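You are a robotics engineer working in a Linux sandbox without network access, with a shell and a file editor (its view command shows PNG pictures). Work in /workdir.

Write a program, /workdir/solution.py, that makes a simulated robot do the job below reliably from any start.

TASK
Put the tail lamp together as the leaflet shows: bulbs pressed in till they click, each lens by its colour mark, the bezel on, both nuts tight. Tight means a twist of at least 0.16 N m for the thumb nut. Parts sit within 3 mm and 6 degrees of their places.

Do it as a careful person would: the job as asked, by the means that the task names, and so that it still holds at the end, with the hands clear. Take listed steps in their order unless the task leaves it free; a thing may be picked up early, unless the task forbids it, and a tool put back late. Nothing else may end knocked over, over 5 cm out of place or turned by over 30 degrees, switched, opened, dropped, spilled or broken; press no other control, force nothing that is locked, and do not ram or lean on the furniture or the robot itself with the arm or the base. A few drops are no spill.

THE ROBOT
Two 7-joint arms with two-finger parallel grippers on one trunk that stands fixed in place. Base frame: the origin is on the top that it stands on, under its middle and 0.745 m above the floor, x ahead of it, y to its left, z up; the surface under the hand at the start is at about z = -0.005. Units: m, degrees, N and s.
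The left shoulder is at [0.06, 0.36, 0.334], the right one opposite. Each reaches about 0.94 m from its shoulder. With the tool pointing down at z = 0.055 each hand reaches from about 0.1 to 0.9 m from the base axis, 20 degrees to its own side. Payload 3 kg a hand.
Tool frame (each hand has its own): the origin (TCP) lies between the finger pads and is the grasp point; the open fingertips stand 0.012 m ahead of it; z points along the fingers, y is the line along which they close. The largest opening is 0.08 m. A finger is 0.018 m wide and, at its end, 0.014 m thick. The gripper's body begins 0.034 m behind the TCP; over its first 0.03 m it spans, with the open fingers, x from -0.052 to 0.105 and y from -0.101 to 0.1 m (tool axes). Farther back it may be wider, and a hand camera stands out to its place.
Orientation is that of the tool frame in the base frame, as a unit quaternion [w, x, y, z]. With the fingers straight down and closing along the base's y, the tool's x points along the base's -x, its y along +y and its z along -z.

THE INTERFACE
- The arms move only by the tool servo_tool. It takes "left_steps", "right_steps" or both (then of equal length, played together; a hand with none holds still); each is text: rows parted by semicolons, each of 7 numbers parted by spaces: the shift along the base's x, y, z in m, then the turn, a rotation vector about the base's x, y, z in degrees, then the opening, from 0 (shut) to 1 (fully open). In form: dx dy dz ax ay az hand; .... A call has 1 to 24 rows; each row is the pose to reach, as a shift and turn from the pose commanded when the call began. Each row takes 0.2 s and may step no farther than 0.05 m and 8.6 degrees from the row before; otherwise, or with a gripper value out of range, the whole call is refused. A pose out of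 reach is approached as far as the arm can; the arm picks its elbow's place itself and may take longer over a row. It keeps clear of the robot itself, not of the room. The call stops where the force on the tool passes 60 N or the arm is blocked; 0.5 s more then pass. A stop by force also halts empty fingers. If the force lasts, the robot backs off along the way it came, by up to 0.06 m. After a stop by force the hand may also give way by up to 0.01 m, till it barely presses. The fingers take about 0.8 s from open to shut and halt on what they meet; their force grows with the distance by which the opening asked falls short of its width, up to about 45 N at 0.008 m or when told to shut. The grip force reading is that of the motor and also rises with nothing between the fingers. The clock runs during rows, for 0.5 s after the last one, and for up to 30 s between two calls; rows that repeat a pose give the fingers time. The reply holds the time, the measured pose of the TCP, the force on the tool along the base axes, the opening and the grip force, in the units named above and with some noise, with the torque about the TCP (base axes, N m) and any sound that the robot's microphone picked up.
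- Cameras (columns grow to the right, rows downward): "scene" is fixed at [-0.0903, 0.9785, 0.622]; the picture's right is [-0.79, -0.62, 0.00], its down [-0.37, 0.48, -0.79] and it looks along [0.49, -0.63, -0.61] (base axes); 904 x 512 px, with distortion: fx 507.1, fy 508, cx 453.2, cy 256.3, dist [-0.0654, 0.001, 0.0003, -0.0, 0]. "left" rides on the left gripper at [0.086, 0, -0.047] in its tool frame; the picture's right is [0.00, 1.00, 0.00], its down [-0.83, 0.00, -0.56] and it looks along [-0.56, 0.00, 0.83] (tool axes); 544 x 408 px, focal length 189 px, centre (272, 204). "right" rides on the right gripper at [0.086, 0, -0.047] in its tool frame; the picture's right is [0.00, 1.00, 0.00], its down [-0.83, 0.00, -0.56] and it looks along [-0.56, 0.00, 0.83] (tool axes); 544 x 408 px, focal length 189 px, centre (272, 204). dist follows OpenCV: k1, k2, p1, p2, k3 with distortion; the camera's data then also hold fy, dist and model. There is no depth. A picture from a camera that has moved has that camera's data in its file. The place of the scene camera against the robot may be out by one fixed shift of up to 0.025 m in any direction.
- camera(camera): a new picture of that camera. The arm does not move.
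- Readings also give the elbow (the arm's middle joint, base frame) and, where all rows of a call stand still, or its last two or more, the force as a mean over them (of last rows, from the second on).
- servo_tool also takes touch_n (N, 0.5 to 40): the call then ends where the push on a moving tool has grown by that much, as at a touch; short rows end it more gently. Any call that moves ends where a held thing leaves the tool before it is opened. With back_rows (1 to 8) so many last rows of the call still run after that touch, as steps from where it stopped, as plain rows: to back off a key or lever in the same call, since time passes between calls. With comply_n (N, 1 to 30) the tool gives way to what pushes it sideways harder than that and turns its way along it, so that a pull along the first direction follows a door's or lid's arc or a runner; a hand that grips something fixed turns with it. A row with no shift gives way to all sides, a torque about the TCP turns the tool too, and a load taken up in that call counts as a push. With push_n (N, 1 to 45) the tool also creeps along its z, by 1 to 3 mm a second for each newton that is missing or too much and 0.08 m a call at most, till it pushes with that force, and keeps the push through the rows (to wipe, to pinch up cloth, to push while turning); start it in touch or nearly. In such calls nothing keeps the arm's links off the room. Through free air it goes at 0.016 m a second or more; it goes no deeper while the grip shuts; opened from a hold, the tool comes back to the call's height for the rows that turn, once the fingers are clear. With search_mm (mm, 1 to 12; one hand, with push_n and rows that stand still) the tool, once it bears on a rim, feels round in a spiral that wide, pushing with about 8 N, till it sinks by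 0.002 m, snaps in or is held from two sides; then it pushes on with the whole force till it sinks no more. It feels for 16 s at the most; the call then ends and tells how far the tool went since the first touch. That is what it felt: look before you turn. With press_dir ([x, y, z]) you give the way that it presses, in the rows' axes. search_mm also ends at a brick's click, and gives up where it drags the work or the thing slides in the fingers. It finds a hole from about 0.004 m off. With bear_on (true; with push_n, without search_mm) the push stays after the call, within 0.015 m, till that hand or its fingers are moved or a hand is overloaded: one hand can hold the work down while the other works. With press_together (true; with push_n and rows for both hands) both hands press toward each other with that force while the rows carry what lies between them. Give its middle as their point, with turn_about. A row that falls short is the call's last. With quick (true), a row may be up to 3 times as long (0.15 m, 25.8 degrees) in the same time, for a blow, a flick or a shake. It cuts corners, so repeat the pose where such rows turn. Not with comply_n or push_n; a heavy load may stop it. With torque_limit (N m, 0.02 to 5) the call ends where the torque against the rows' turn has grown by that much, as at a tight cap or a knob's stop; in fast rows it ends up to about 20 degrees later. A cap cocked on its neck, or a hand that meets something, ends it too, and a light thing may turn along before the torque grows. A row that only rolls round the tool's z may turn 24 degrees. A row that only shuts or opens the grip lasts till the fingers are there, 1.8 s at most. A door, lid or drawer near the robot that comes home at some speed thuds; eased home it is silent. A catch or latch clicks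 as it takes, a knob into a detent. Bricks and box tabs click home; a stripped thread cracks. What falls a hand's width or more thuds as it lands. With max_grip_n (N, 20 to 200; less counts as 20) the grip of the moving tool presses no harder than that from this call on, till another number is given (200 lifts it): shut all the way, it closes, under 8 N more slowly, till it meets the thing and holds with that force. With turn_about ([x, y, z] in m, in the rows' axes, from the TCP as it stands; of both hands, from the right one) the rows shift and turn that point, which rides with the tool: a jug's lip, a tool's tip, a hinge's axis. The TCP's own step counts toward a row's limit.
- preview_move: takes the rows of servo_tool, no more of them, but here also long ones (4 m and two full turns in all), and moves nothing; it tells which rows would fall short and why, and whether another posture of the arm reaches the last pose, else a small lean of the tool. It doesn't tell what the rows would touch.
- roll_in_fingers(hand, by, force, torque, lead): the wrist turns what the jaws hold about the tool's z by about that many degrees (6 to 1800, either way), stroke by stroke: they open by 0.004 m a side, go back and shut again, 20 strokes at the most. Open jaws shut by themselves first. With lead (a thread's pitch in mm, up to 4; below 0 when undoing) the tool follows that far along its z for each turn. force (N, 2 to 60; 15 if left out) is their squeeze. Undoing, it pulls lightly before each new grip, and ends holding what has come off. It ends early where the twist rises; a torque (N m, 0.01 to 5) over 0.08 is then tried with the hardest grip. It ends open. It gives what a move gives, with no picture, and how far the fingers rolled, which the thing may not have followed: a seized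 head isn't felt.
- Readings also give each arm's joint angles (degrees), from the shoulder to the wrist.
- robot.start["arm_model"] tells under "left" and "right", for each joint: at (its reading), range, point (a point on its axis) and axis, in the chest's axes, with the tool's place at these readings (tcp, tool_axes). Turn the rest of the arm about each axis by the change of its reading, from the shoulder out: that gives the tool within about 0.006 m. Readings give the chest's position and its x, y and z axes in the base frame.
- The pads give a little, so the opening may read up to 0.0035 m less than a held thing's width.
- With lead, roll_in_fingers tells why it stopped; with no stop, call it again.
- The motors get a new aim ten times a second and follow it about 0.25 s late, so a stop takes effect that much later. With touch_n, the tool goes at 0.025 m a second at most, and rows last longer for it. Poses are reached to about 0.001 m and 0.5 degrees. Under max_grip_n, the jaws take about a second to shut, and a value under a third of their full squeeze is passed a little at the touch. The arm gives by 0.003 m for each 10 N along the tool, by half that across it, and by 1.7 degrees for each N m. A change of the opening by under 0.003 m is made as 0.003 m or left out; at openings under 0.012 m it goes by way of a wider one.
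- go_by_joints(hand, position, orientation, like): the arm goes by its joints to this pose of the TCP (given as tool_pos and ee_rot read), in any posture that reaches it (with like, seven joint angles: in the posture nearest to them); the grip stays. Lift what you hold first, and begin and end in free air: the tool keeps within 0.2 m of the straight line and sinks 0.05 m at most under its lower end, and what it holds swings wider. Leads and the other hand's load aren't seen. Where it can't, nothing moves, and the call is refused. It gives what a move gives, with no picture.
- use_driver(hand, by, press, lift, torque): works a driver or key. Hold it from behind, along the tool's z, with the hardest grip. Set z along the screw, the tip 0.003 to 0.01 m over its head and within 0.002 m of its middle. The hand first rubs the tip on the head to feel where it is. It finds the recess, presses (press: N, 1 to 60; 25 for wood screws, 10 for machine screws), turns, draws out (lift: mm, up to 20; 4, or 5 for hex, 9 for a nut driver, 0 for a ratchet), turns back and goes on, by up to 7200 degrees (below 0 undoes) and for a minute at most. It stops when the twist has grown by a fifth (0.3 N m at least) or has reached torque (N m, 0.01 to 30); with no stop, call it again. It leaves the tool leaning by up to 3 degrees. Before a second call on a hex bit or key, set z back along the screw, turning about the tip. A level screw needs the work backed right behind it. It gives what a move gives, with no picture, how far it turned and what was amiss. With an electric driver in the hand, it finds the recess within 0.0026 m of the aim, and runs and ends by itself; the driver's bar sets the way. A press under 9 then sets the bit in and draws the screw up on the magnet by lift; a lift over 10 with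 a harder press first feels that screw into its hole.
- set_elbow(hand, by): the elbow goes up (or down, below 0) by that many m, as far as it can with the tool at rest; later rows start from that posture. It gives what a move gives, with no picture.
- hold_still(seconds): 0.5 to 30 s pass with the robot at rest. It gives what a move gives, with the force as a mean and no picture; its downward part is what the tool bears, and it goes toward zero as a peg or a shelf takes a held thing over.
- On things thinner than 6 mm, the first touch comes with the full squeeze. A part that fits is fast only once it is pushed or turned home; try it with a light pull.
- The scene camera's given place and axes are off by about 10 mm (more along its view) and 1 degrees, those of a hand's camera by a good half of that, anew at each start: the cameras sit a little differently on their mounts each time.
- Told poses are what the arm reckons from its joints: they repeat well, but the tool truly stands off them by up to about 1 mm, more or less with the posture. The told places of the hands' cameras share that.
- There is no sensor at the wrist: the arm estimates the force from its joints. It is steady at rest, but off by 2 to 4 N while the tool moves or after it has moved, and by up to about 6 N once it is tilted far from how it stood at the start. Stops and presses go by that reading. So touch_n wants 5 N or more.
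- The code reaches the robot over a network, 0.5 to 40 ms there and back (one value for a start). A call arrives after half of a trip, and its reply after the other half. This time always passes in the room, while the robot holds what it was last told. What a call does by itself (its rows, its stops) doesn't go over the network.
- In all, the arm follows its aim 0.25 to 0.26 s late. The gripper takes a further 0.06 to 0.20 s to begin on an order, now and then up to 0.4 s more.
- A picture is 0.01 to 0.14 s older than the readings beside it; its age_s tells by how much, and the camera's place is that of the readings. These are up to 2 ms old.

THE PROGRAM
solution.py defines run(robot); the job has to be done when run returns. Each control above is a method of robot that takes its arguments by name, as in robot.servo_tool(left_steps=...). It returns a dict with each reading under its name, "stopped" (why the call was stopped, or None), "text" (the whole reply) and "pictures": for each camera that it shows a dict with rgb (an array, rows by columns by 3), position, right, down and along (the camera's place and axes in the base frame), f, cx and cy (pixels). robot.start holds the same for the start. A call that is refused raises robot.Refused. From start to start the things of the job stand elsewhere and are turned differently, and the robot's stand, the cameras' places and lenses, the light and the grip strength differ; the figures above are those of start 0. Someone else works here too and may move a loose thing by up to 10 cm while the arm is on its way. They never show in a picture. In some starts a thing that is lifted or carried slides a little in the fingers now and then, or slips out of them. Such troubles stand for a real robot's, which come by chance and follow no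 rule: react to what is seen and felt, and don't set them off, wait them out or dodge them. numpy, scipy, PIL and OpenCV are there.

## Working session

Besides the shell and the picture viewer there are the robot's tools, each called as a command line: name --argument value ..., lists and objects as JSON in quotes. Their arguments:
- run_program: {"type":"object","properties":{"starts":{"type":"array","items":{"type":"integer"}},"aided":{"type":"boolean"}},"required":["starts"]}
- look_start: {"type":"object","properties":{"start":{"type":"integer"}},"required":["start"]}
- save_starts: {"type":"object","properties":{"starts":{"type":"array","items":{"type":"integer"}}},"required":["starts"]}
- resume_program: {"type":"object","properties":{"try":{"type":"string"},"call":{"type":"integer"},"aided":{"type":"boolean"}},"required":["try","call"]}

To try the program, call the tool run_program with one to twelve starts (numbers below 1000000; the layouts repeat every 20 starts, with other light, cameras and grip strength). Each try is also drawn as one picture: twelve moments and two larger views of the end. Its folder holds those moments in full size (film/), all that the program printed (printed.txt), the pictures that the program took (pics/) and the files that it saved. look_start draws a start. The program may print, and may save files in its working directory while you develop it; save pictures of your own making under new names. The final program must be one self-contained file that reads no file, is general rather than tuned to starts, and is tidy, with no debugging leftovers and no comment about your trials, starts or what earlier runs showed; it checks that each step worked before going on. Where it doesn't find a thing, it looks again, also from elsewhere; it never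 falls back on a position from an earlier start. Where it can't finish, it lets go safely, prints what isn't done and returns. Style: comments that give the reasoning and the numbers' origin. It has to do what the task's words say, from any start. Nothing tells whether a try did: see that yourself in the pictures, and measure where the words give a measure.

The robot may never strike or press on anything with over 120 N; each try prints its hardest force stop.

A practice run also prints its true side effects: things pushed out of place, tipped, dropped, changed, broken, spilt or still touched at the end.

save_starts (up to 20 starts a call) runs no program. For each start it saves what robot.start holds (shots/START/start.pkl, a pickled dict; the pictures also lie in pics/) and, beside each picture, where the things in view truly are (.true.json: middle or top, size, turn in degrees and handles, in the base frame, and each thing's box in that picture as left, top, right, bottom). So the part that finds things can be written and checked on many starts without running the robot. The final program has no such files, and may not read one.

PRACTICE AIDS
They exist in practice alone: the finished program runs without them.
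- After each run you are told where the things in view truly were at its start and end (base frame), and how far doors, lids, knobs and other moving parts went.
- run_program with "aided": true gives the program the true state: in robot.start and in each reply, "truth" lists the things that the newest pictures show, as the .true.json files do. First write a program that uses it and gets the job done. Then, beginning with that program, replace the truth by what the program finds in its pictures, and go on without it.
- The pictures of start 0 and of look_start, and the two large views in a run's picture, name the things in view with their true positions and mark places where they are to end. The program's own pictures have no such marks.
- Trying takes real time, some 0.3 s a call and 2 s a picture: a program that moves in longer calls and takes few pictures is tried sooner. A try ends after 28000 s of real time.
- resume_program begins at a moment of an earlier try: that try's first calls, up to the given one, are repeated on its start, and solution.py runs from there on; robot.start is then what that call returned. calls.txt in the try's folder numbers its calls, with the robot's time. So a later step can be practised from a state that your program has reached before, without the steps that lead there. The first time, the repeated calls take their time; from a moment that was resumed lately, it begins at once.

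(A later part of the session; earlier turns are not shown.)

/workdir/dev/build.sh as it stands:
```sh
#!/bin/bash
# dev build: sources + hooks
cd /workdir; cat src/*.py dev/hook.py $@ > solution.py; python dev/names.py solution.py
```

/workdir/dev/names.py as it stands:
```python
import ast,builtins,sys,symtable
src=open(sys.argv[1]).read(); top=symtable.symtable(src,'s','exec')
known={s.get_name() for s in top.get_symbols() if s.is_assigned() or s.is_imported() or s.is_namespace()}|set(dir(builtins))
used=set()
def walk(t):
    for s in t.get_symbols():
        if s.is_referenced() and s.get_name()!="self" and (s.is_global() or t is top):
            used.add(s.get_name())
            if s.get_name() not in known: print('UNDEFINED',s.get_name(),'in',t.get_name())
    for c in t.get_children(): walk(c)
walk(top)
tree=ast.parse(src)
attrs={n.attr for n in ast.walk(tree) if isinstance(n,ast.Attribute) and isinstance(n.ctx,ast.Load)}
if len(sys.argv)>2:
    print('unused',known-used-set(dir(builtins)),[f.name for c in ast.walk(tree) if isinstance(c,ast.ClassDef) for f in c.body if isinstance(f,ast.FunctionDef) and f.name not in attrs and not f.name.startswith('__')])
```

run_program --starts '[322,323,324,325,326,327,328,330,331,332,333,334]'

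```text
start 322: the program ran to its end; ended at 1361 s after 908 calls; force stops 0; side effects: none; picture: runs/075_start322/film.png
truly, at the start (base frame, m): lamp body middle [0.316, 0.247, 0.015], turned 159.0 degrees; orange lens middle [0.334, 0.466, 0.023], turned -84.0 degrees; red lens middle [0.315, 0.635, 0.023], turned -84.0 degrees; white lens middle [0.334, 0.552, 0.023], turned -84.0 degrees; chrome bezel middle [0.329, -0.051, 0.011], turned 4.0 degrees; pearl bulb middle [0.245, 0.649, 0.011], turned -92.0 degrees; pearl bulb middle [0.28, 0.548, 0.011], turned -23.0 degrees; pearl bulb middle [0.212, 0.519, 0.011], turned 179.0 degrees; thumb nut middle [0.241, 0.443, 0.009], turned -84.0 degrees; tail lamp leaflet middle [0.571, 0.201, 0.128], turned -84.0 degrees; black parts tray middle [0.285, 0.546, 0.003], turned -84.0 degrees; black parts tray middle [0.332, -0.081, 0.003], turned -86.0 degrees; red t-shirt middle [0.369, -0.33, 0.024], its own corners (two of the hem, then the upper outer ends) [[0.392, -0.338, 0.001], [0.361, -0.327, 0.052], [0.269, -0.34, 0.001], [0.464, -0.316, 0.001]], the middle of its top edge [0.268, -0.255, 0.003], 23% lying open; shallow basket middle [0.369, -0.317, 0.021], turned 7.0 degrees
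truly, at the end (base frame, m): lamp body middle [0.336, 0.248, 0.015], turned 114.0 degrees; orange lens middle [0.359, 0.197, 0.035], turned 68.0 degrees; red lens middle [0.336, 0.248, 0.035], turned 68.0 degrees; white lens middle [0.313, 0.299, 0.035], turned -162.0 degrees; chrome bezel middle [0.336, 0.248, 0.019], turned -66.0 degrees; thumb nut middle [0.292, 0.346, 0.032], turned 136.0 degrees; thumb nut middle [0.38, 0.149, 0.032], turned -54.0 degrees; black parts tray middle [0.284, 0.546, 0.003], turned -84.0 degrees; red t-shirt middle [0.369, -0.33, 0.024], its own corners (two of the hem, then the upper outer ends) [[0.392, -0.338, 0.001], [0.361, -0.327, 0.052], [0.269, -0.34, 0.001], [0.464, -0.316, 0.001]], the middle of its top edge [0.268, -0.255, 0.003], 23% lying open; shallow basket middle [0.369, -0.317, 0.021], turned 7.0 degrees
Setback: the bulb had to be moved into the open.
The tail lamp is assembled.

start 323: the program ran to its end; ended at 1331 s after 867 calls; force stops 0; side effects: none; picture: runs/075_start323/film.png
truly, at the start (base frame, m): lamp body middle [0.35, 0.276, 0.017], turned -81.0 degrees; orange lens middle [0.341, 0.477, 0.026], turned -83.0 degrees; red lens middle [0.319, 0.645, 0.026], turned -83.0 degrees; white lens middle [0.34, 0.562, 0.026], turned -83.0 degrees; chrome bezel middle [0.437, -0.078, 0.013], turned 4.0 degrees; pearl bulb middle [0.168, 0.634, 0.014], turned -37.0 degrees; pearl bulb middle [0.177, 0.571, 0.014], turned -118.0 degrees; pearl bulb middle [0.215, 0.495, 0.014], turned 132.0 degrees; thumb nut middle [0.267, 0.452, 0.011], turned -163.0 degrees; thumb nut middle [0.422, -0.154, 0.011], turned -86.0 degrees; tail lamp leaflet middle [0.582, 0.24, 0.131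], turned -83.0 degrees; black parts tray middle [0.439, -0.108, 0.005], turned -86.0 degrees; black parts tray middle [0.29, 0.556, 0.005], turned -83.0 degrees; grommets box middle [0.13, 0.597, -0.13], turned -82.0 degrees; plug caps box middle [0.193, 0.604, -0.129], turned -86.0 degrees
truly, at the end (base frame, m): lamp body middle [0.35, 0.276, 0.017], turned -81.0 degrees; orange lens middle [0.342, 0.331, 0.038], turned -127.0 degrees; red lens middle [0.35, 0.276, 0.038], turned 54.0 degrees; white lens middle [0.359, 0.221, 0.038], turned -155.0 degrees; chrome bezel middle [0.35, 0.276, 0.021], turned -82.0 degrees; thumb nut middle [0.366, 0.169, 0.034], turned -33.0 degrees; thumb nut middle [0.334, 0.382, 0.034], turned 102.0 degrees; black parts tray middle [0.29, 0.556, 0.005], turned -83.0 degrees; red t-shirt middle [0.373, -0.354, 0.027], its own corners (two of the hem, then the upper outer ends) [[0.396, -0.362, 0.004], [0.366, -0.351, 0.055], [0.274, -0.365, 0.003], [0.468, -0.339, 0.003]], the middle of its top edge [0.272, -0.28, 0.006], 23% lying open; shallow basket middle [0.373, -0.341, 0.023], turned 7.0 degrees
Setback: the bulb had to be moved into the open.
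Setback: the thumb nut is not where it was.
The tail lamp is assembled.

start 324: the program ran to its end; ended at 1255 s after 813 calls; force stops 0; side effects: none; picture: runs/075_start324/film.png
truly, at the start (base frame, m): lamp body middle [0.323, 0.175, 0.012], turned 51.0 degrees; orange lens middle [0.385, 0.409, 0.02], turned -88.0 degrees; red lens middle [0.38, 0.579, 0.02], turned -88.0 degrees; white lens middle [0.392, 0.494, 0.02], turned -88.0 degrees; chrome bezel middle [0.336, -0.155, 0.008], turned 1.0 degrees; pearl bulb middle [0.264, 0.57, 0.008], turned 87.0 degrees; pearl bulb middle [0.3, 0.54, 0.008], turned 146.0 degrees; pearl bulb middle [0.232, 0.51, 0.008], turned 134.0 degrees; thumb nut middle [0.245, 0.389, 0.006], turned 25.0 degrees; thumb nut middle [0.318, -0.23, 0.006], turned -89.0 degrees; tail lamp leaflet middle [0.603, 0.068, 0.125], turned -90.0 degrees; black parts tray middle [0.336, -0.185, 0.0], turned -89.0 degrees; black parts tray middle [0.342, 0.493, 0.0], turned -88.0 degrees
truly, at the end (base frame, m): lamp body middle [0.322, 0.175, 0.012], turned 51.0 degrees; orange lens middle [0.286, 0.131, 0.032], turned 158.0 degrees; red lens middle [0.322, 0.175, 0.032], turned -169.0 degrees; white lens middle [0.357, 0.218, 0.032], turned 162.0 degrees; chrome bezel middle [0.322, 0.175, 0.016], turned 51.0 degrees; thumb nut middle [0.39, 0.258, 0.029], turned 15.0 degrees; thumb nut middle [0.253, 0.091, 0.029], turned -131.0 degrees; black parts tray middle [0.342, 0.493, 0.0], turned -88.0 degrees; red t-shirt middle [0.338, -0.421, 0.022], its own corners (two of the hem, then the upper outer ends) [[0.36, -0.431, -0.002], [0.331, -0.418, 0.049], [0.238, -0.423, -0.002], [0.434, -0.415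, -0.002]], the middle of its top edge [0.244, -0.338, 0.0], 23% lying open; shallow basket middle [0.339, -0.408, 0.018], turned 2.0 degrees
Setback: the bulb had to be moved into the open.
Setback: the orange lens is not where it was.
The tail lamp is assembled.

start 325: the program ran to its end; ended at 1316 s after 856 calls; force stops 0; side effects: none; picture: runs/075_start325/film.png
truly, at the start (base frame, m): lamp body middle [0.328, 0.159, 0.014], turned -135.0 degrees; orange lens middle [0.461, 0.455, 0.023], turned -96.0 degrees; red lens middle [0.477, 0.624, 0.023], turned -96.0 degrees; white lens middle [0.479, 0.538, 0.023], turned -96.0 degrees; chrome bezel middle [0.343, -0.086, 0.01], turned -2.0 degrees; pearl bulb middle [0.399, 0.661, 0.01], turned 160.0 degrees; pearl bulb middle [0.366, 0.555, 0.01], turned -10.0 degrees; pearl bulb middle [0.371, 0.514, 0.02], turned -96.0 degrees; thumb nut middle [0.365, 0.451, 0.008], turned -96.0 degrees; thumb nut middle [0.321, -0.16, 0.008], turned -92.0 degrees; tail lamp leaflet middle [0.637, 0.154, 0.128], turned -94.0 degrees; black parts tray middle [0.429, 0.543, 0.002], turned -96.0 degrees; black parts tray middle [0.342, -0.116, 0.002], turned -92.0 degrees
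truly, at the end (base frame, m): lamp body middle [0.328, 0.159, 0.014], turned -134.0 degrees; orange lens middle [0.367, 0.199, 0.035], turned 169.0 degrees; red lens middle [0.328, 0.158, 0.035], turned -171.0 degrees; white lens middle [0.289, 0.118, 0.035], turned 150.0 degrees; chrome bezel middle [0.329, 0.158, 0.018], turned 46.0 degrees; thumb nut middle [0.252, 0.081, 0.031], turned 177.0 degrees; thumb nut middle [0.404, 0.236, 0.031], turned -139.0 degrees; black parts tray middle [0.429, 0.543, 0.002], turned -95.0 degrees; red t-shirt middle [0.31, -0.363, 0.024], its own corners (two of the hem, then the upper outer ends) [[0.331, -0.376, 0.001], [0.303, -0.359, 0.052], [0.211, -0.352, 0.0], [0.406, -0.369, 0.0]], the middle of its top edge [0.227, -0.268, 0.003], 23% lying open; shallow basket middle [0.313, -0.35, 0.02], turned -6.0 degrees
Setback: the bulb had to be moved into the open.
Setback: there is no bulb in the socket.
Setback: the bulb had to be moved into the open.
Setback: the thumb nut is not where it was.
The tail lamp is assembled.

start 326: the program ran to its end; ended at 1265 s after 813 calls; force stops 0; side effects: none; picture: runs/075_start326/film.png
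truly, at the start (base frame, m): lamp body middle [0.304, 0.14, 0.014], turned 46.0 degrees; orange lens middle [0.363, 0.35, 0.022], turned -94.0 degrees; red lens middle [0.376, 0.52, 0.022], turned -94.0 degrees; white lens middle [0.38, 0.434, 0.022], turned -94.0 degrees; chrome bezel middle [0.334, -0.17, 0.01], turned -18.0 degrees; pearl bulb middle [0.222, 0.514, 0.01], turned -132.0 degrees; pearl bulb middle [0.304, 0.489, 0.01], turned 110.0 degrees; pearl bulb middle [0.233, 0.456, 0.01], turned 52.0 degrees; thumb nut middle [0.268, 0.344, 0.008], turned -94.0 degrees; thumb nut middle [0.292, -0.235, 0.008], turned -108.0 degrees; tail lamp leaflet middle [0.61, 0.1, 0.127], turned -88.0 degrees; black parts tray middle [0.33, 0.438, 0.002], turned -94.0 degrees
truly, at the end (base frame, m): lamp body middle [0.305, 0.136, 0.014], turned 44.0 degrees; orange lens middle [0.264, 0.098, 0.034], turned -162.0 degrees; red lens middle [0.305, 0.136, 0.034], turned 169.0 degrees; white lens middle [0.345, 0.175, 0.034], turned 158.0 degrees; chrome bezel middle [0.304, 0.136, 0.018], turned -137.0 degrees; thumb nut middle [0.226, 0.062, 0.031], turned -2.0 degrees; thumb nut middle [0.383, 0.211, 0.031], turned -155.0 degrees; red t-shirt middle [0.34, -0.469, 0.023], its own corners (two of the hem, then the upper outer ends) [[0.362, -0.479, 0.0], [0.333, -0.466, 0.051], [0.24, -0.47, 0.0], [0.436, -0.463, 0.0]], the middle of its top edge [0.246, -0.385, 0.002], 23% lying open; shallow basket middle [0.341, -0.456, 0.02], turned 2.0 degrees; black parts tray middle [0.33, 0.438, 0.002], turned -94.0 degrees
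Setback: the bulb is not where it was.
Setback: the bulb had to be moved into the open.
The tail lamp is assembled.

start 327: the program ran to its end; ended at 1409 s after 910 calls; force stops 0; side effects: none; picture: runs/075_start327/film.png
truly, at the start (base frame, m): lamp body middle [0.311, 0.12, 0.015], turned 166.0 degrees; orange lens middle [0.45, 0.356, 0.023], turned -96.0 degrees; red lens middle [0.467, 0.525, 0.023], turned -96.0 degrees; white lens middle [0.468, 0.44, 0.023], turned -96.0 degrees; chrome bezel middle [0.308, -0.194, 0.011], turned -4.0 degrees; pearl bulb middle [0.351, 0.531, 0.011], turned -61.0 degrees; pearl bulb middle [0.405, 0.489, 0.011], turned -71.0 degrees; pearl bulb middle [0.294, 0.408, 0.011], turned -119.0 degrees; thumb nut middle [0.354, 0.353, 0.009], turned -96.0 degrees; thumb nut middle [0.283, -0.267, 0.009], turned -94.0 degrees; black parts tray middle [0.418, 0.445, 0.003], turned -96.0 degrees; tail lamp leaflet middle [0.616, 0.037, 0.128], turned -101.0 degrees
truly, at the end (base frame, m): lamp body middle [0.306, 0.111, 0.015], turned 158.0 degrees; orange lens middle [0.358, 0.09, 0.035], turned -69.0 degrees; red lens middle [0.306, 0.111, 0.035], turned -68.0 degrees; white lens middle [0.254, 0.132, 0.035], turned 92.0 degrees; chrome bezel middle [0.307, 0.111, 0.018], turned 158.0 degrees; thumb nut middle [0.407, 0.071, 0.031], turned 111.0 degrees; thumb nut middle [0.206, 0.151, 0.031], turned 148.0 degrees; red t-shirt middle [0.296, -0.461, 0.024], its own corners (two of the hem, then the upper outer ends) [[0.317, -0.474, 0.001], [0.289, -0.457, 0.052], [0.196, -0.45, 0.001], [0.392, -0.467, 0.001]], the middle of its top edge [0.214, -0.366, 0.003], 23% lying open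; shallow basket middle [0.299, -0.448, 0.021], turned -6.0 degrees; black parts tray middle [0.419, 0.445, 0.003], turned -96.0 degrees
Setback: the bulb had to be moved into the open.
Setback: the bulb had to be moved into the open.
Setback: the bulb had to be moved into the open.
The tail lamp is assembled.

start 328: the program ran to its end; ended at 1428 s after 935 calls; force stops 0; side effects: none; picture: runs/075_start328/film.png
truly, at the start (base frame, m): lamp body middle [0.29, 0.356, 0.01], turned 153.0 degrees; orange lens middle [0.355, 0.546, 0.018], turned -87.0 degrees; red lens middle [0.345, 0.715, 0.018], turned -87.0 degrees; white lens middle [0.36, 0.631, 0.018], turned -87.0 degrees; chrome bezel middle [0.339, -0.023, 0.006], turned 6.0 degrees; pearl bulb middle [0.212, 0.704, 0.006], turned 136.0 degrees; pearl bulb middle [0.3, 0.658, 0.006], turned 6.0 degrees; pearl bulb middle [0.233, 0.593, 0.006], turned 109.0 degrees; thumb nut middle [0.261, 0.527, 0.004], turned -87.0 degrees; tail lamp leaflet middle [0.579, 0.293, 0.123], turned -87.0 degrees; black parts tray middle [0.343, -0.053, -0.002], turned -84.0 degrees; black parts tray middle [0.31, 0.628, -0.002], turned -87.0 degrees
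truly, at the end (base frame, m): lamp body middle [0.329, 0.345, 0.01], turned 121.0 degrees; orange lens middle [0.358, 0.297, 0.03], turned 46.0 degrees; red lens middle [0.329, 0.346, 0.03], turned -8.0 degrees; white lens middle [0.301, 0.394, 0.03], turned 32.0 degrees; chrome bezel middle [0.329, 0.346, 0.014], turned -59.0 degrees; thumb nut middle [0.274, 0.438, 0.027], turned -109.0 degrees; thumb nut middle [0.384, 0.253, 0.027], turned -67.0 degrees; black parts tray middle [0.31, 0.628, -0.002], turned -87.0 degrees; red t-shirt middle [0.33, -0.285, 0.019], its own corners (two of the hem, then the upper outer ends) [[0.353, -0.295, -0.004], [0.323, -0.282, 0.047], [0.23, -0.29, -0.004], [0.426, -0.277, -0.004]], the middle of its top edge [0.234, -0.204, -0.002], 23% lying open
Setback: the left hand was held up on its way.
Setback: no bulb is to be seen.
Setback: the orange lens is not where it was.
The tail lamp is assembled.

start 330: the program ran to its end; ended at 1396 s after 907 calls; force stops 0; side effects: none; picture: runs/075_start330/film.png
truly, at the start (base frame, m): lamp body middle [0.404, 0.291, 0.01], turned -73.0 degrees; orange lens middle [0.41, 0.494, 0.019], turned -90.0 degrees; red lens middle [0.41, 0.664, 0.019], turned -90.0 degrees; white lens middle [0.42, 0.579, 0.019], turned -90.0 degrees; chrome bezel middle [0.37, -0.069, 0.006], turned 2.0 degrees; pearl bulb middle [0.245, 0.685, 0.006], turned 173.0 degrees; pearl bulb middle [0.284, 0.604, 0.006], turned -100.0 degrees; pearl bulb middle [0.332, 0.519, 0.006], turned -180.0 degrees; thumb nut middle [0.3, 0.464, 0.004], turned -34.0 degrees; thumb nut middle [0.352, -0.144, 0.004], turned -88.0 degrees; tail lamp leaflet middle [0.612, 0.219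, 0.123], turned -92.0 degrees; black parts tray middle [0.37, 0.579, -0.002], turned -90.0 degrees; black parts tray middle [0.371, -0.099, -0.002], turned -88.0 degrees
truly, at the end (base frame, m): lamp body middle [0.396, 0.29, 0.01], turned -75.0 degrees; orange lens middle [0.382, 0.344, 0.031], turned -125.0 degrees; red lens middle [0.396, 0.29, 0.031], turned -117.0 degrees; white lens middle [0.41, 0.236, 0.031], turned -155.0 degrees; chrome bezel middle [0.397, 0.29, 0.014], turned 105.0 degrees; thumb nut middle [0.423, 0.186, 0.027], turned 144.0 degrees; thumb nut middle [0.368, 0.395, 0.027], turned 108.0 degrees; black parts tray middle [0.37, 0.579, -0.002], turned -90.0 degrees; red t-shirt middle [0.339, -0.335, 0.02], its own corners (two of the hem, then the upper outer ends) [[0.361, -0.345, -0.004], [0.332, -0.331, 0.048], [0.239, -0.334, -0.004], [0.435, -0.331, -0.004]], the middle of its top edge [0.248, -0.249, -0.002], 23% lying open; shallow basket middle [0.341, -0.321, 0.016], turned 0.0 degrees
Setback: the bulb had to be moved into the open.
Setback: the bulb had to be moved into the open.
Setback: the bulb had to be moved into the open.
The tail lamp is assembled.

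start 331: the program ran to its end; ended at 1347 s after 889 calls; force stops 0; side effects: none; picture: runs/075_start331/film.png
truly, at the start (base frame, m): lamp body middle [0.283, 0.148, 0.018], turned 22.0 degrees; orange lens middle [0.357, 0.359, 0.027], turned -85.0 degrees; red lens middle [0.343, 0.528, 0.027], turned -85.0 degrees; white lens middle [0.36, 0.444, 0.027], turned -85.0 degrees; chrome bezel middle [0.329, -0.208, 0.014], turned 2.0 degrees; pearl bulb middle [0.285, 0.555, 0.015], turned 28.0 degrees; pearl bulb middle [0.254, 0.499, 0.015], turned -52.0 degrees; pearl bulb middle [0.301, 0.382, 0.015], turned -38.0 degrees; thumb nut middle [0.236, 0.318, 0.012], turned -57.0 degrees; thumb nut middle [0.312, -0.284, 0.012], turned -88.0 degrees; tail lamp leaflet middle [0.586, 0.053, 0.132], turned -85.0 degrees; black parts tray middle [0.31, 0.44, 0.006], turned -85.0 degrees; black parts tray middle [0.33, -0.238, 0.006], turned -88.0 degrees
truly, at the end (base frame, m): lamp body middle [0.284, 0.148, 0.018], turned 22.0 degrees; orange lens middle [0.232, 0.127, 0.039], turned -175.0 degrees; red lens middle [0.284, 0.148, 0.039], turned 164.0 degrees; white lens middle [0.336, 0.169, 0.039], turned 164.0 degrees; chrome bezel middle [0.284, 0.148, 0.022], turned -158.0 degrees; thumb nut middle [0.384, 0.188, 0.035], turned -10.0 degrees; red t-shirt middle [0.354, -0.472, 0.028], its own corners (two of the hem, then the upper outer ends) [[0.376, -0.482, 0.005], [0.346, -0.47, 0.056], [0.253, -0.48, 0.004], [0.449, -0.462, 0.004]], the middle of its top edge [0.255, -0.394, 0.007], 23% lying open; shallow basket middle [0.354, -0.459, 0.024], turned 5.0 degrees; black parts tray middle [0.31, 0.44, 0.006], turned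 -85.0 degrees
Setback: the bulb had to be moved into the open.
Setback: the bulb had to be moved into the open.
The tail lamp is assembled.

start 332: the program ran to its end; ended at 1365 s after 874 calls; force stops 0; side effects: none; picture: runs/075_start332/film.png
truly, at the start (base frame, m): lamp body middle [0.29, 0.156, 0.018], turned -138.0 degrees; orange lens middle [0.31, 0.464, 0.026], turned -88.0 degrees; red lens middle [0.304, 0.634, 0.026], turned -88.0 degrees; white lens middle [0.317, 0.549, 0.026], turned -88.0 degrees; chrome bezel middle [0.337, -0.109, 0.014], turned 2.0 degrees; pearl bulb middle [0.142, 0.602, 0.014], turned -132.0 degrees; pearl bulb middle [0.181, 0.559, 0.014], turned 77.0 degrees; pearl bulb middle [0.229, 0.532, 0.014], turned 127.0 degrees; thumb nut middle [0.223, 0.349, 0.008], turned 131.0 degrees; thumb nut middle [0.319, -0.184, 0.012], turned -88.0 degrees; tail lamp leaflet middle [0.568, 0.21, 0.131], turned -84.0 degrees; black parts tray middle [0.267, 0.547, 0.006], turned -88.0 degrees; black parts tray middle [0.338, -0.139, 0.006], turned -88.0 degrees
truly, at the end (base frame, m): lamp body middle [0.289, 0.156, 0.018], turned -138.0 degrees; orange lens middle [0.33, 0.194, 0.038], turned 173.0 degrees; red lens middle [0.288, 0.156, 0.038], turned 3.0 degrees; white lens middle [0.247, 0.119, 0.038], turned 163.0 degrees; chrome bezel middle [0.288, 0.156, 0.022], turned -138.0 degrees; thumb nut middle [0.209, 0.084, 0.035], turned 94.0 degrees; thumb nut middle [0.369, 0.229, 0.035], turned -133.0 degrees; black parts tray middle [0.266, 0.547, 0.006], turned -88.0 degrees; red t-shirt middle [0.344, -0.378, 0.028], its own corners (two of the hem, then the upper outer ends)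 [[0.367, -0.386, 0.004], [0.337, -0.375, 0.055], [0.244, -0.387, 0.004], [0.439, -0.365, 0.004]], the middle of its top edge [0.244, -0.301, 0.006], 23% lying open; shallow basket middle [0.344, -0.365, 0.024], turned 6.0 degrees
Setback: the bulb had to be moved into the open.
Setback: something is in the way to the bezel.
Setback: the thumb nut had to be moved into the open.
The tail lamp is assembled.

start 333: the program ran to its end; ended at 1331 s after 883 calls; force stops 0; side effects: none; picture: runs/075_start333/film.png
truly, at the start (base frame, m): lamp body middle [0.309, 0.364, 0.012], turned -171.0 degrees; orange lens middle [0.314, 0.56, 0.021], turned -80.0 degrees; red lens middle [0.284, 0.727, 0.021], turned -80.0 degrees; white lens middle [0.309, 0.645, 0.021], turned -80.0 degrees; chrome bezel middle [0.32, 0.001, 0.008], turned 18.0 degrees; pearl bulb middle [0.172, 0.734, 0.008], turned 31.0 degrees; pearl bulb middle [0.159, 0.687, 0.008], turned 98.0 degrees; pearl bulb middle [0.166, 0.611, 0.008], turned 75.0 degrees; thumb nut middle [0.202, 0.503, 0.006], turned 53.0 degrees; thumb nut middle [0.324, -0.076, 0.006], turned -72.0 degrees; black parts tray middle [0.26, 0.636, 0.0], turned -80.0 degrees; black parts tray middle [0.329, -0.027, 0.0], turned -72.0 degrees; tail lamp leaflet middle [0.568, 0.337, 0.126], turned -80.0 degrees; red t-shirt middle [0.394, -0.268, 0.022], its own corners (two of the hem, then the upper outer ends) [[0.417, -0.274, -0.001], [0.386, -0.266, 0.05], [0.295, -0.285, -0.002], [0.488, -0.247, -0.002]], the middle of its top edge [0.288, -0.2, 0.001], 23% lying open; shallow basket middle [0.393, -0.255, 0.018], turned 10.0 degrees
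truly, at the end (base frame, m): lamp body middle [0.311, 0.325, 0.012], turned -121.0 degrees; orange lens middle [0.34, 0.373, 0.033], turned -163.0 degrees; red lens middle [0.31, 0.325, 0.033], turned -72.0 degrees; white lens middle [0.281, 0.277, 0.033], turned -22.0 degrees; chrome bezel middle [0.311, 0.325, 0.016], turned -122.0 degrees; thumb nut middle [0.254, 0.233, 0.029], turned -70.0 degrees; thumb nut middle [0.367, 0.417, 0.029], turned 74.0 degrees; black parts tray middle [0.26, 0.636, 0.0], turned -79.0 degrees; tail lamp leaflet middle [0.568, 0.337, 0.126], turned -80.0 degrees
Setback: the bulb had to be moved into the open.
The tail lamp is assembled.

start 334: the program ran to its end; ended at 1683 s after 1090 calls; force stops 0; side effects: none; picture: runs/075_start334/film.png
truly, at the start (base frame, m): lamp body middle [0.362, 0.235, 0.014], turned -78.0 degrees; orange lens middle [0.43, 0.452, 0.023], turned -94.0 degrees; red lens middle [0.441, 0.621, 0.023], turned -94.0 degrees; white lens middle [0.446, 0.536, 0.023], turned -94.0 degrees; chrome bezel middle [0.382, -0.107, 0.01], turned 1.0 degrees; pearl bulb middle [0.312, 0.625, 0.01], turned -135.0 degrees; pearl bulb middle [0.377, 0.554, 0.01], turned -18.0 degrees; pearl bulb middle [0.339, 0.507, 0.02], turned -94.0 degrees; thumb nut middle [0.271, 0.438, 0.008], turned 153.0 degrees; thumb nut middle [0.363, -0.183, 0.008], turned -89.0 degrees; black parts tray middle [0.396, 0.539, 0.002], turned -94.0 degrees; red t-shirt middle [0.308, -0.37, 0.024], its own corners (two of the hem, then the upper outer ends) [[0.329, -0.383, 0.001], [0.301, -0.367, 0.052], [0.208, -0.363, 0.0], [0.404, -0.373, 0.0]], the middle of its top edge [0.222, -0.279, 0.003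], 23% lying open; shallow basket middle [0.311, -0.357, 0.02], turned -4.0 degrees
truly, at the end (base frame, m): lamp body middle [0.362, 0.235, 0.014], turned -78.0 degrees; orange lens middle [0.35, 0.29, 0.035], turned 48.0 degrees; red lens middle [0.362, 0.235, 0.035], turned -122.0 degrees; white lens middle [0.374, 0.181, 0.035], turned -152.0 degrees; chrome bezel middle [0.362, 0.235, 0.018], turned 102.0 degrees; thumb nut middle [0.339, 0.341, 0.031], turned 99.0 degrees; thumb nut middle [0.385, 0.13, 0.031], turned -133.0 degrees; black parts tray middle [0.396, 0.538, 0.002], turned -94.0 degrees; red t-shirt middle [0.308, -0.37, 0.024], its own corners (two of the hem, then the upper outer ends) [[0.329, -0.383, 0.001], [0.301, -0.367, 0.052], [0.208, -0.363, 0.0], [0.404, -0.373, 0.0]], the middle of its top edge [0.222, -0.279, 0.003], 23% lying open; shallow basket middle [0.311, -0.357, 0.02], turned -4.0 degrees
Setback: the bulb had to be moved into the open.
Setback: the thumb nut has slipped out of the fingers.
Setback: the thumb nut is not where it was.
Setback: the thumb nut is not where it was.
Setback: the thumb nut is not where it was.
Setback: the thumb nut had to be moved into the open.
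Setback: the thumb nut has slipped out of the fingers.
Setback: the thumb nut has slipped out of the fingers.
Setback: the thumb nut had toppled.
Setback: the thumb nut had toppled.
The tail lamp is assembled.
```

View /workdir/runs/075_start331/film.png

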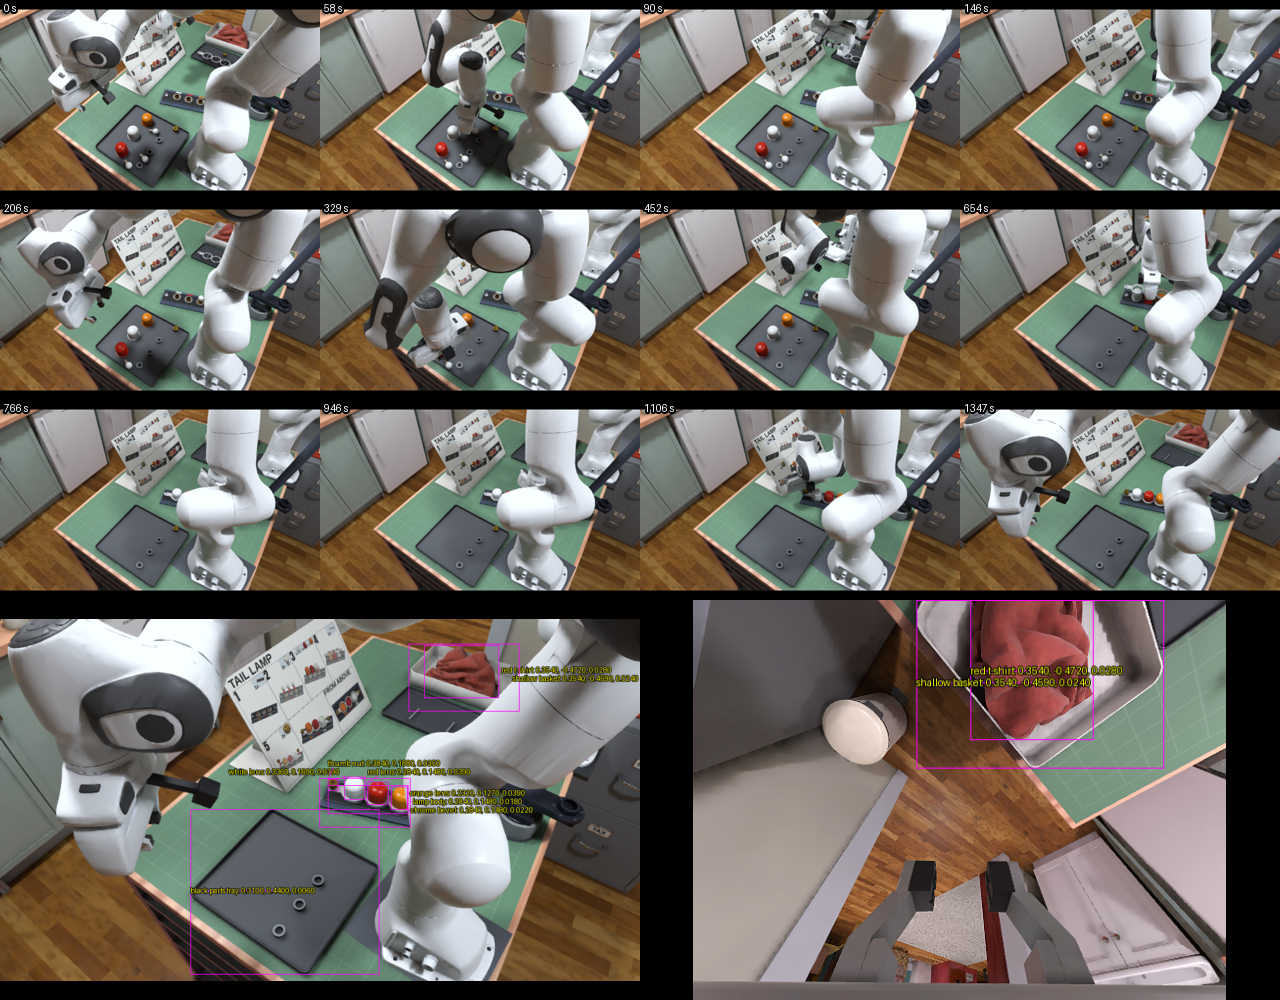

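```bash
cd /workdir; ls runs/075_start325 runs/075_start325/film; ls runs/075_start325/pics | head -8; ls runs/075_start325/pics | wc -l; head -c 1500 runs/075_start325/calls.txt; cat dev/mont.py
```

```text
runs/075_start325:
calls.txt
film
film.png
pics
printed.txt
solution.py

runs/075_start325/film:
00_0s.png
01_49s.png
02_87s.png
03_142s.png
04_221s.png
05_326s.png
06_454s.png
07_619s.png
08_807s.png
09_995s.png
10_1164s.png
11_1316s.png
000_left.json
000_left.png
000_right.json
000_right.png
000_scene.json
000_scene.png
008_left.json
008_left.png
220
1 1.2 s servo_tool
2 1.9 s servo_tool
3 3.5 s hold_still
4 6.3 s go_by_joints
5 8.3 s go_by_joints
6 9.3 s hold_still
7 9.3 s camera
8 11.1 s go_by_joints
9 12.1 s hold_still
10 12.1 s camera
11 13.8 s go_by_joints
12 14.8 s hold_still
13 14.8 s camera
14 16.5 s go_by_joints
15 17.5 s hold_still
16 17.5 s camera
17 19.1 s go_by_joints
18 20.1 s hold_still
19 20.1 s camera
20 21.8 s go_by_joints
21 22.8 s hold_still
22 22.8 s camera
23 26.0 s go_by_joints
24 27.0 s hold_still
25 27.0 s camera
26 43.9 s servo_tool
27 47.5 s go_by_joints
28 48.2 s servo_tool
29 49.2 s hold_still
30 49.2 s camera
31 50.0 s servo_tool
32 50.7 s servo_tool
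33 55.0 s servo_tool
34 56.0 s hold_still
35 56.0 s camera
36 56.7 s servo_tool
37 59.2 s servo_tool
38 60.5 s servo_tool
39 62.5 s servo_tool
40 63.2 s servo_tool
41 65.4 s go_by_joints
42 66.2 s servo_tool
43 67.2 s hold_still
44 67.2 s camera
45 68.9 s servo_tool
46 69.9 s hold_still
47 69.9 s camera
48 70.7 s servo_tool
49 72.8 s servo_tool
50 73.7 s servo_tool
51 75.0 s servo_tool
52 75.7 s servo_tool
53 77.4 s servo_tool
54 81.6 s servo_tool
55 82.7 s servo_tool
56 83.8 s servo_tool
57 84.9 s servo_tool
58 86.0 s servo_tool
59 87.2 s servo_tool
60 88.3 s servo_tool
61 89.6 s servo_tool
62 90.7 s servo_tool
63 91.4 s servo_tool
64 92.4 s hold_still
65 92.4 s camera
66 93.6 s servo_tool
67 94.3 s servo_tool
68 97.0 s go_by_joints
69 97.8 s servo_tool
70 98.8 s hold_still
71 98.8 s camera
72 99.6 s servo_tool
73 101.7 s go_by_joints
74 102.5 simport sys,pickle,cv2,numpy as np
run=sys.argv[1]; S=pickle.load(open(run+'/shots.pkl','rb'))
idx=[int(a) for a in sys.argv[4:]] or range(len(S)); sc=float(sys.argv[2]); nc=int(sys.argv[3])
ims=[]
for i in idx:
    im=cv2.resize(S[i]['rgb'],None,fx=sc,fy=sc,interpolation=cv2.INTER_CUBIC if sc>1 else cv2.INTER_AREA).copy(); cv2.putText(im,f"{i} {S[i]['tag']}",(5,20),0,.6,(255,255,0),2); ims.append(im)
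while len(ims)%nc: ims.append(ims[0]*0)
cv2.imwrite('dev/m.png',np.vstack([np.hstack(ims[r:r+nc]) for r in range(0,len(ims),nc)])[...,::-1])
```

```bash
cd /workdir && cat > dev/pm.py <<'EOF'
import sys,glob,cv2,numpy as np
# pm.py out scale ncols files...
out,sc,nc=sys.argv[1],float(sys.argv[2]),int(sys.argv[3]); ims=[]
for f in sys.argv[4:]:
    im=cv2.resize(cv2.imread(f),None,fx=sc,fy=sc,interpolation=cv2.INTER_AREA); p=f.split('/')
    cv2.putText(im,p[1][-3:]+' '+p[-1][:-9],(4,16),0,.5,(0,255,255),2); ims.append(im)
while len(ims)%nc: ims.append(ims[0]*0)
cv2.imwrite(out,np.vstack([np.hstack(ims[r:r+nc]) for r in range(0,len(ims),nc)]))
EOF
python dev/pm.py dev/m.png 0.65 4 $(for d in runs/075_*; do ls $d/pics/*_left.png | sort -V | tail -1; done)
ls runs/075_start325/pics/*_left.png | sort -V | sed 's/.*\///;s/_left.png//' | tr '\n' ' '
```

```text
000 008 012 015 019 022 026 029 036 042 053 056 078 085 094 113 117 120 123 127 130 133 139 146 157 173 176 186 189 203 207 210 213 216 219 223 237 243 262 277 280 298 305 310 327 330 333 336 339 343 346 352 358 369 383 386 399 405 411 420 423 430 437 442 451 454 462 468 473 482 485 493 499 505 514 517 525 536 542 548 554 557 560 563 567 570 573 578 584 594 597 717 722 727 732 737 743 749 755 764 767 880 885 890 896 901 906 911 
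```

View /workdir/dev/m.png

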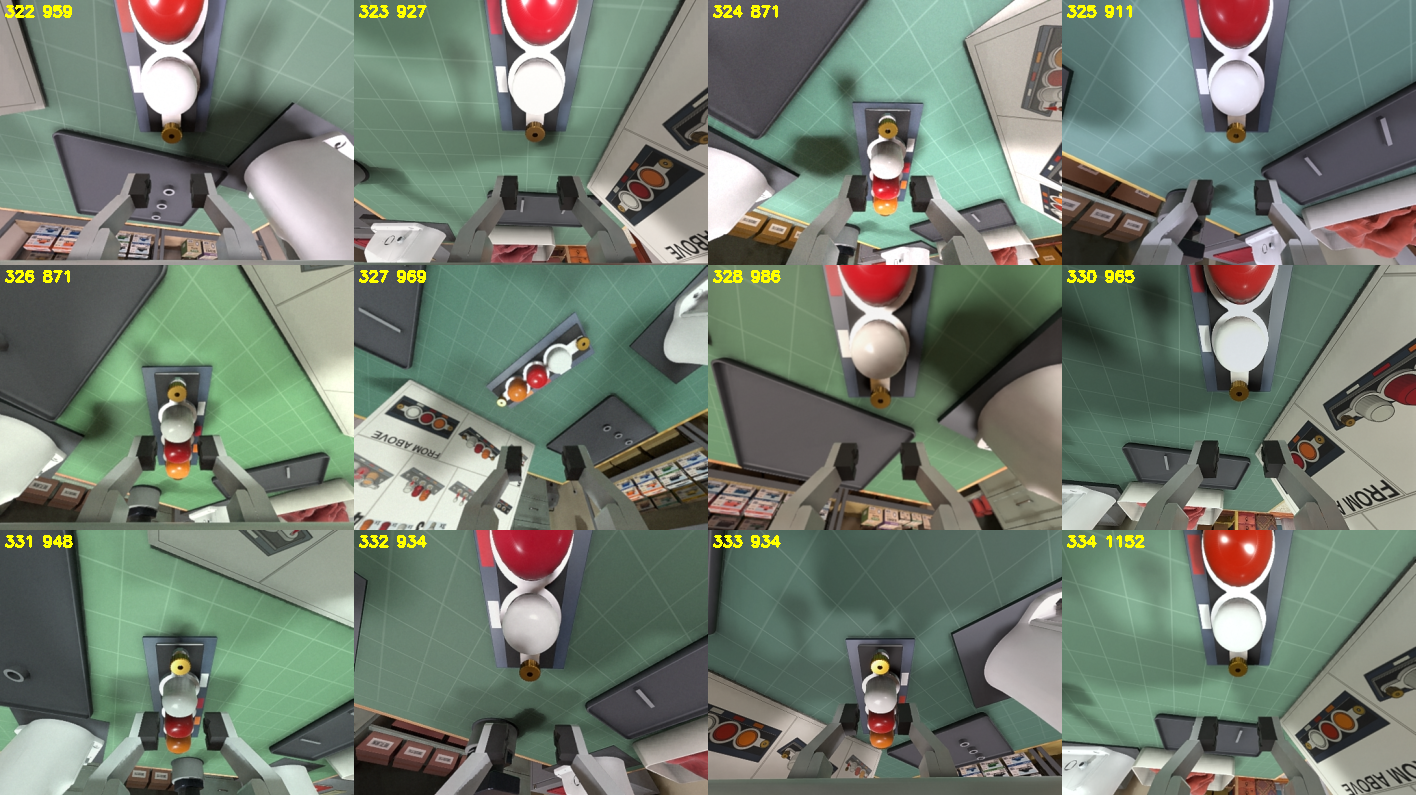

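```bash
cd /workdir && ls runs/075_start331/pics/*_left.png | sort -V | tail -28 | sed 's/.*\///;s/_left.png//' | tr '\n' ' '; python dev/pm.py dev/m.png 0.65 4 $(for n in 139 146 157 173 176 186 189 203 207 210 213 223; do echo runs/075_start325/pics/${n}_left.png; done); sed -n '120,200p' runs/075_start325/calls.txt | tr '\n' ';'
```

```text
554 572 575 693 699 704 709 714 719 724 730 742 745 748 751 754 757 760 774 779 796 799 923 928 933 938 943 948 120 184.4 s servo_tool;121 185.1 s servo_tool;122 186.2 s hold_still;123 186.2 s camera;124 186.9 s servo_tool;125 189.4 s servo_tool;126 190.9 s servo_tool;127 192.6 s servo_tool;128 194.1 s servo_tool;129 195.8 s go_by_joints;130 197.9 s servo_tool;131 201.3 s go_by_joints;132 202.3 s hold_still;133 202.3 s camera;134 203.0 s servo_tool;135 205.9 s servo_tool;136 207.4 s servo_tool;137 208.5 s servo_tool;138 211.0 s servo_tool;139 212.3 s servo_tool;140 213.2 s servo_tool;141 215.0 s servo_tool;142 218.3 s go_by_joints;143 220.8 s servo_tool;144 222.1 s go_by_joints;145 223.8 s servo_tool;146 224.8 s hold_still;147 224.8 s camera;148 226.6 s servo_tool;149 227.6 s hold_still;150 227.6 s camera;151 228.3 s servo_tool;152 229.4 s servo_tool;153 230.5 s servo_tool;154 245.7 s servo_tool;155 246.8 s servo_tool;156 248.1 s servo_tool;157 248.8 s servo_tool;158 249.8 s hold_still;159 249.8 s camera;160 251.6 s servo_tool;161 252.7 s hold_still;162 252.7 s camera;163 253.4 s servo_tool;164 255.4 s servo_tool;165 256.4 s servo_tool;166 257.6 s servo_tool;167 258.4 s servo_tool;168 260.1 s servo_tool;169 264.6 s servo_tool;170 266.1 s hold_still;171 267.2 s servo_tool;172 267.9 s servo_tool;173 271.1 s go_by_joints;174 272.1 s hold_still;175 272.1 s camera;176 274.6 s go_by_joints;177 275.6 s hold_still;178 275.6 s camera;179 277.3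 s go_by_joints;180 278.3 s hold_still;181 278.3 s camera;182 280.8 s go_by_joints;183 281.8 s hold_still;184 281.8 s camera;185 283.4 s go_by_joints;186 284.4 s hold_still;187 284.4 s camera;188 286.0 s go_by_joints;189 287.1 s hold_still;190 287.1 s camera;191 290.2 s go_by_joints;192 291.2 s hold_still;193 291.3 s camera;194 305.1 s servo_tool;195 306.4 s go_by_joints;196 307.6 s go_by_joints;197 308.9 s go_by_joints;198 310.2 s go_by_joints;199 311.4 s go_by_joints;200 312.9 s go_by_joints;
```

View /workdir/dev/m.png

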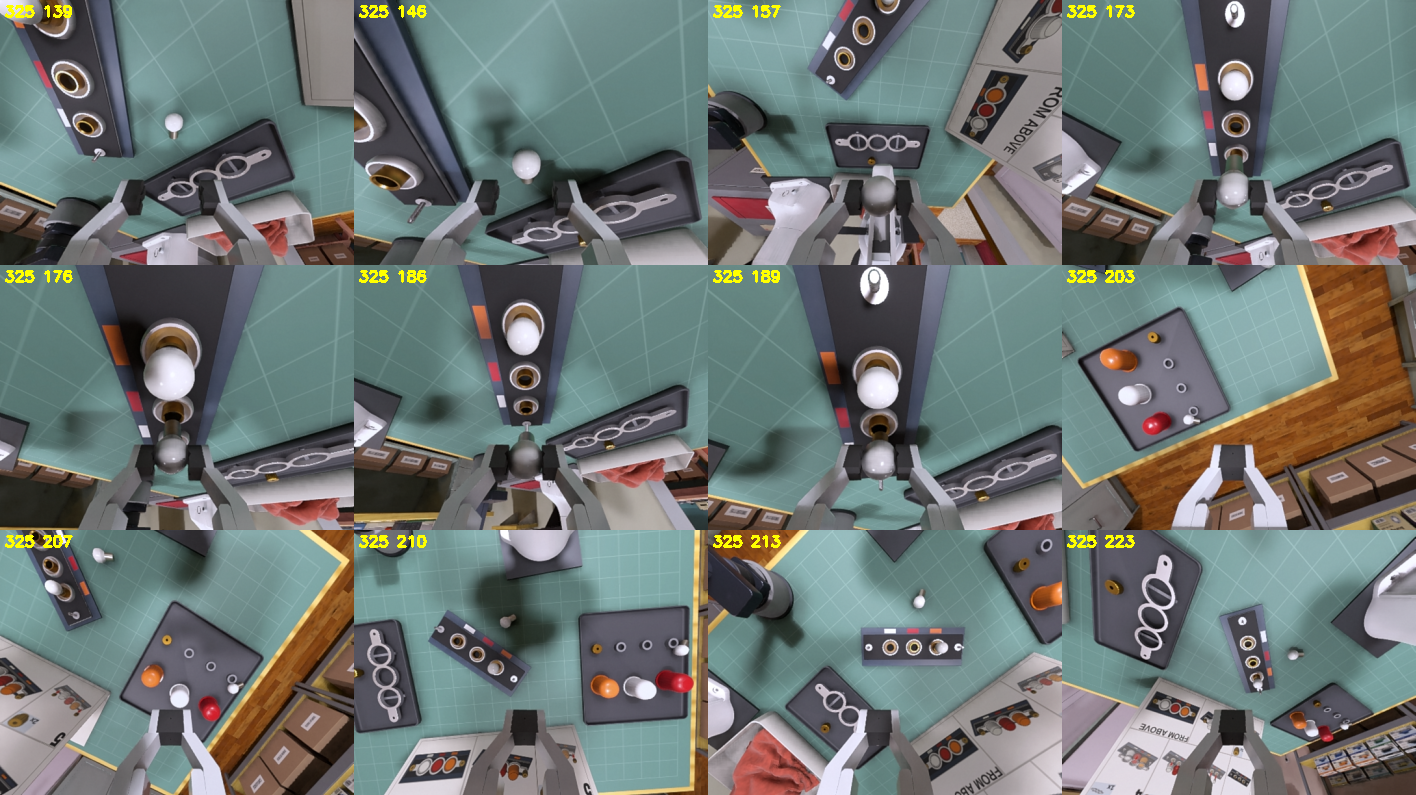

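```bash
cd /workdir && cp solution.py dev/final_075.py && cp -r src dev/src_075 && bash dev/build.sh; python dev/pm.py dev/m.png 0.8 3 runs/075_start331/pics/{730,745,748}_left.png
```

```text
(no output)
```

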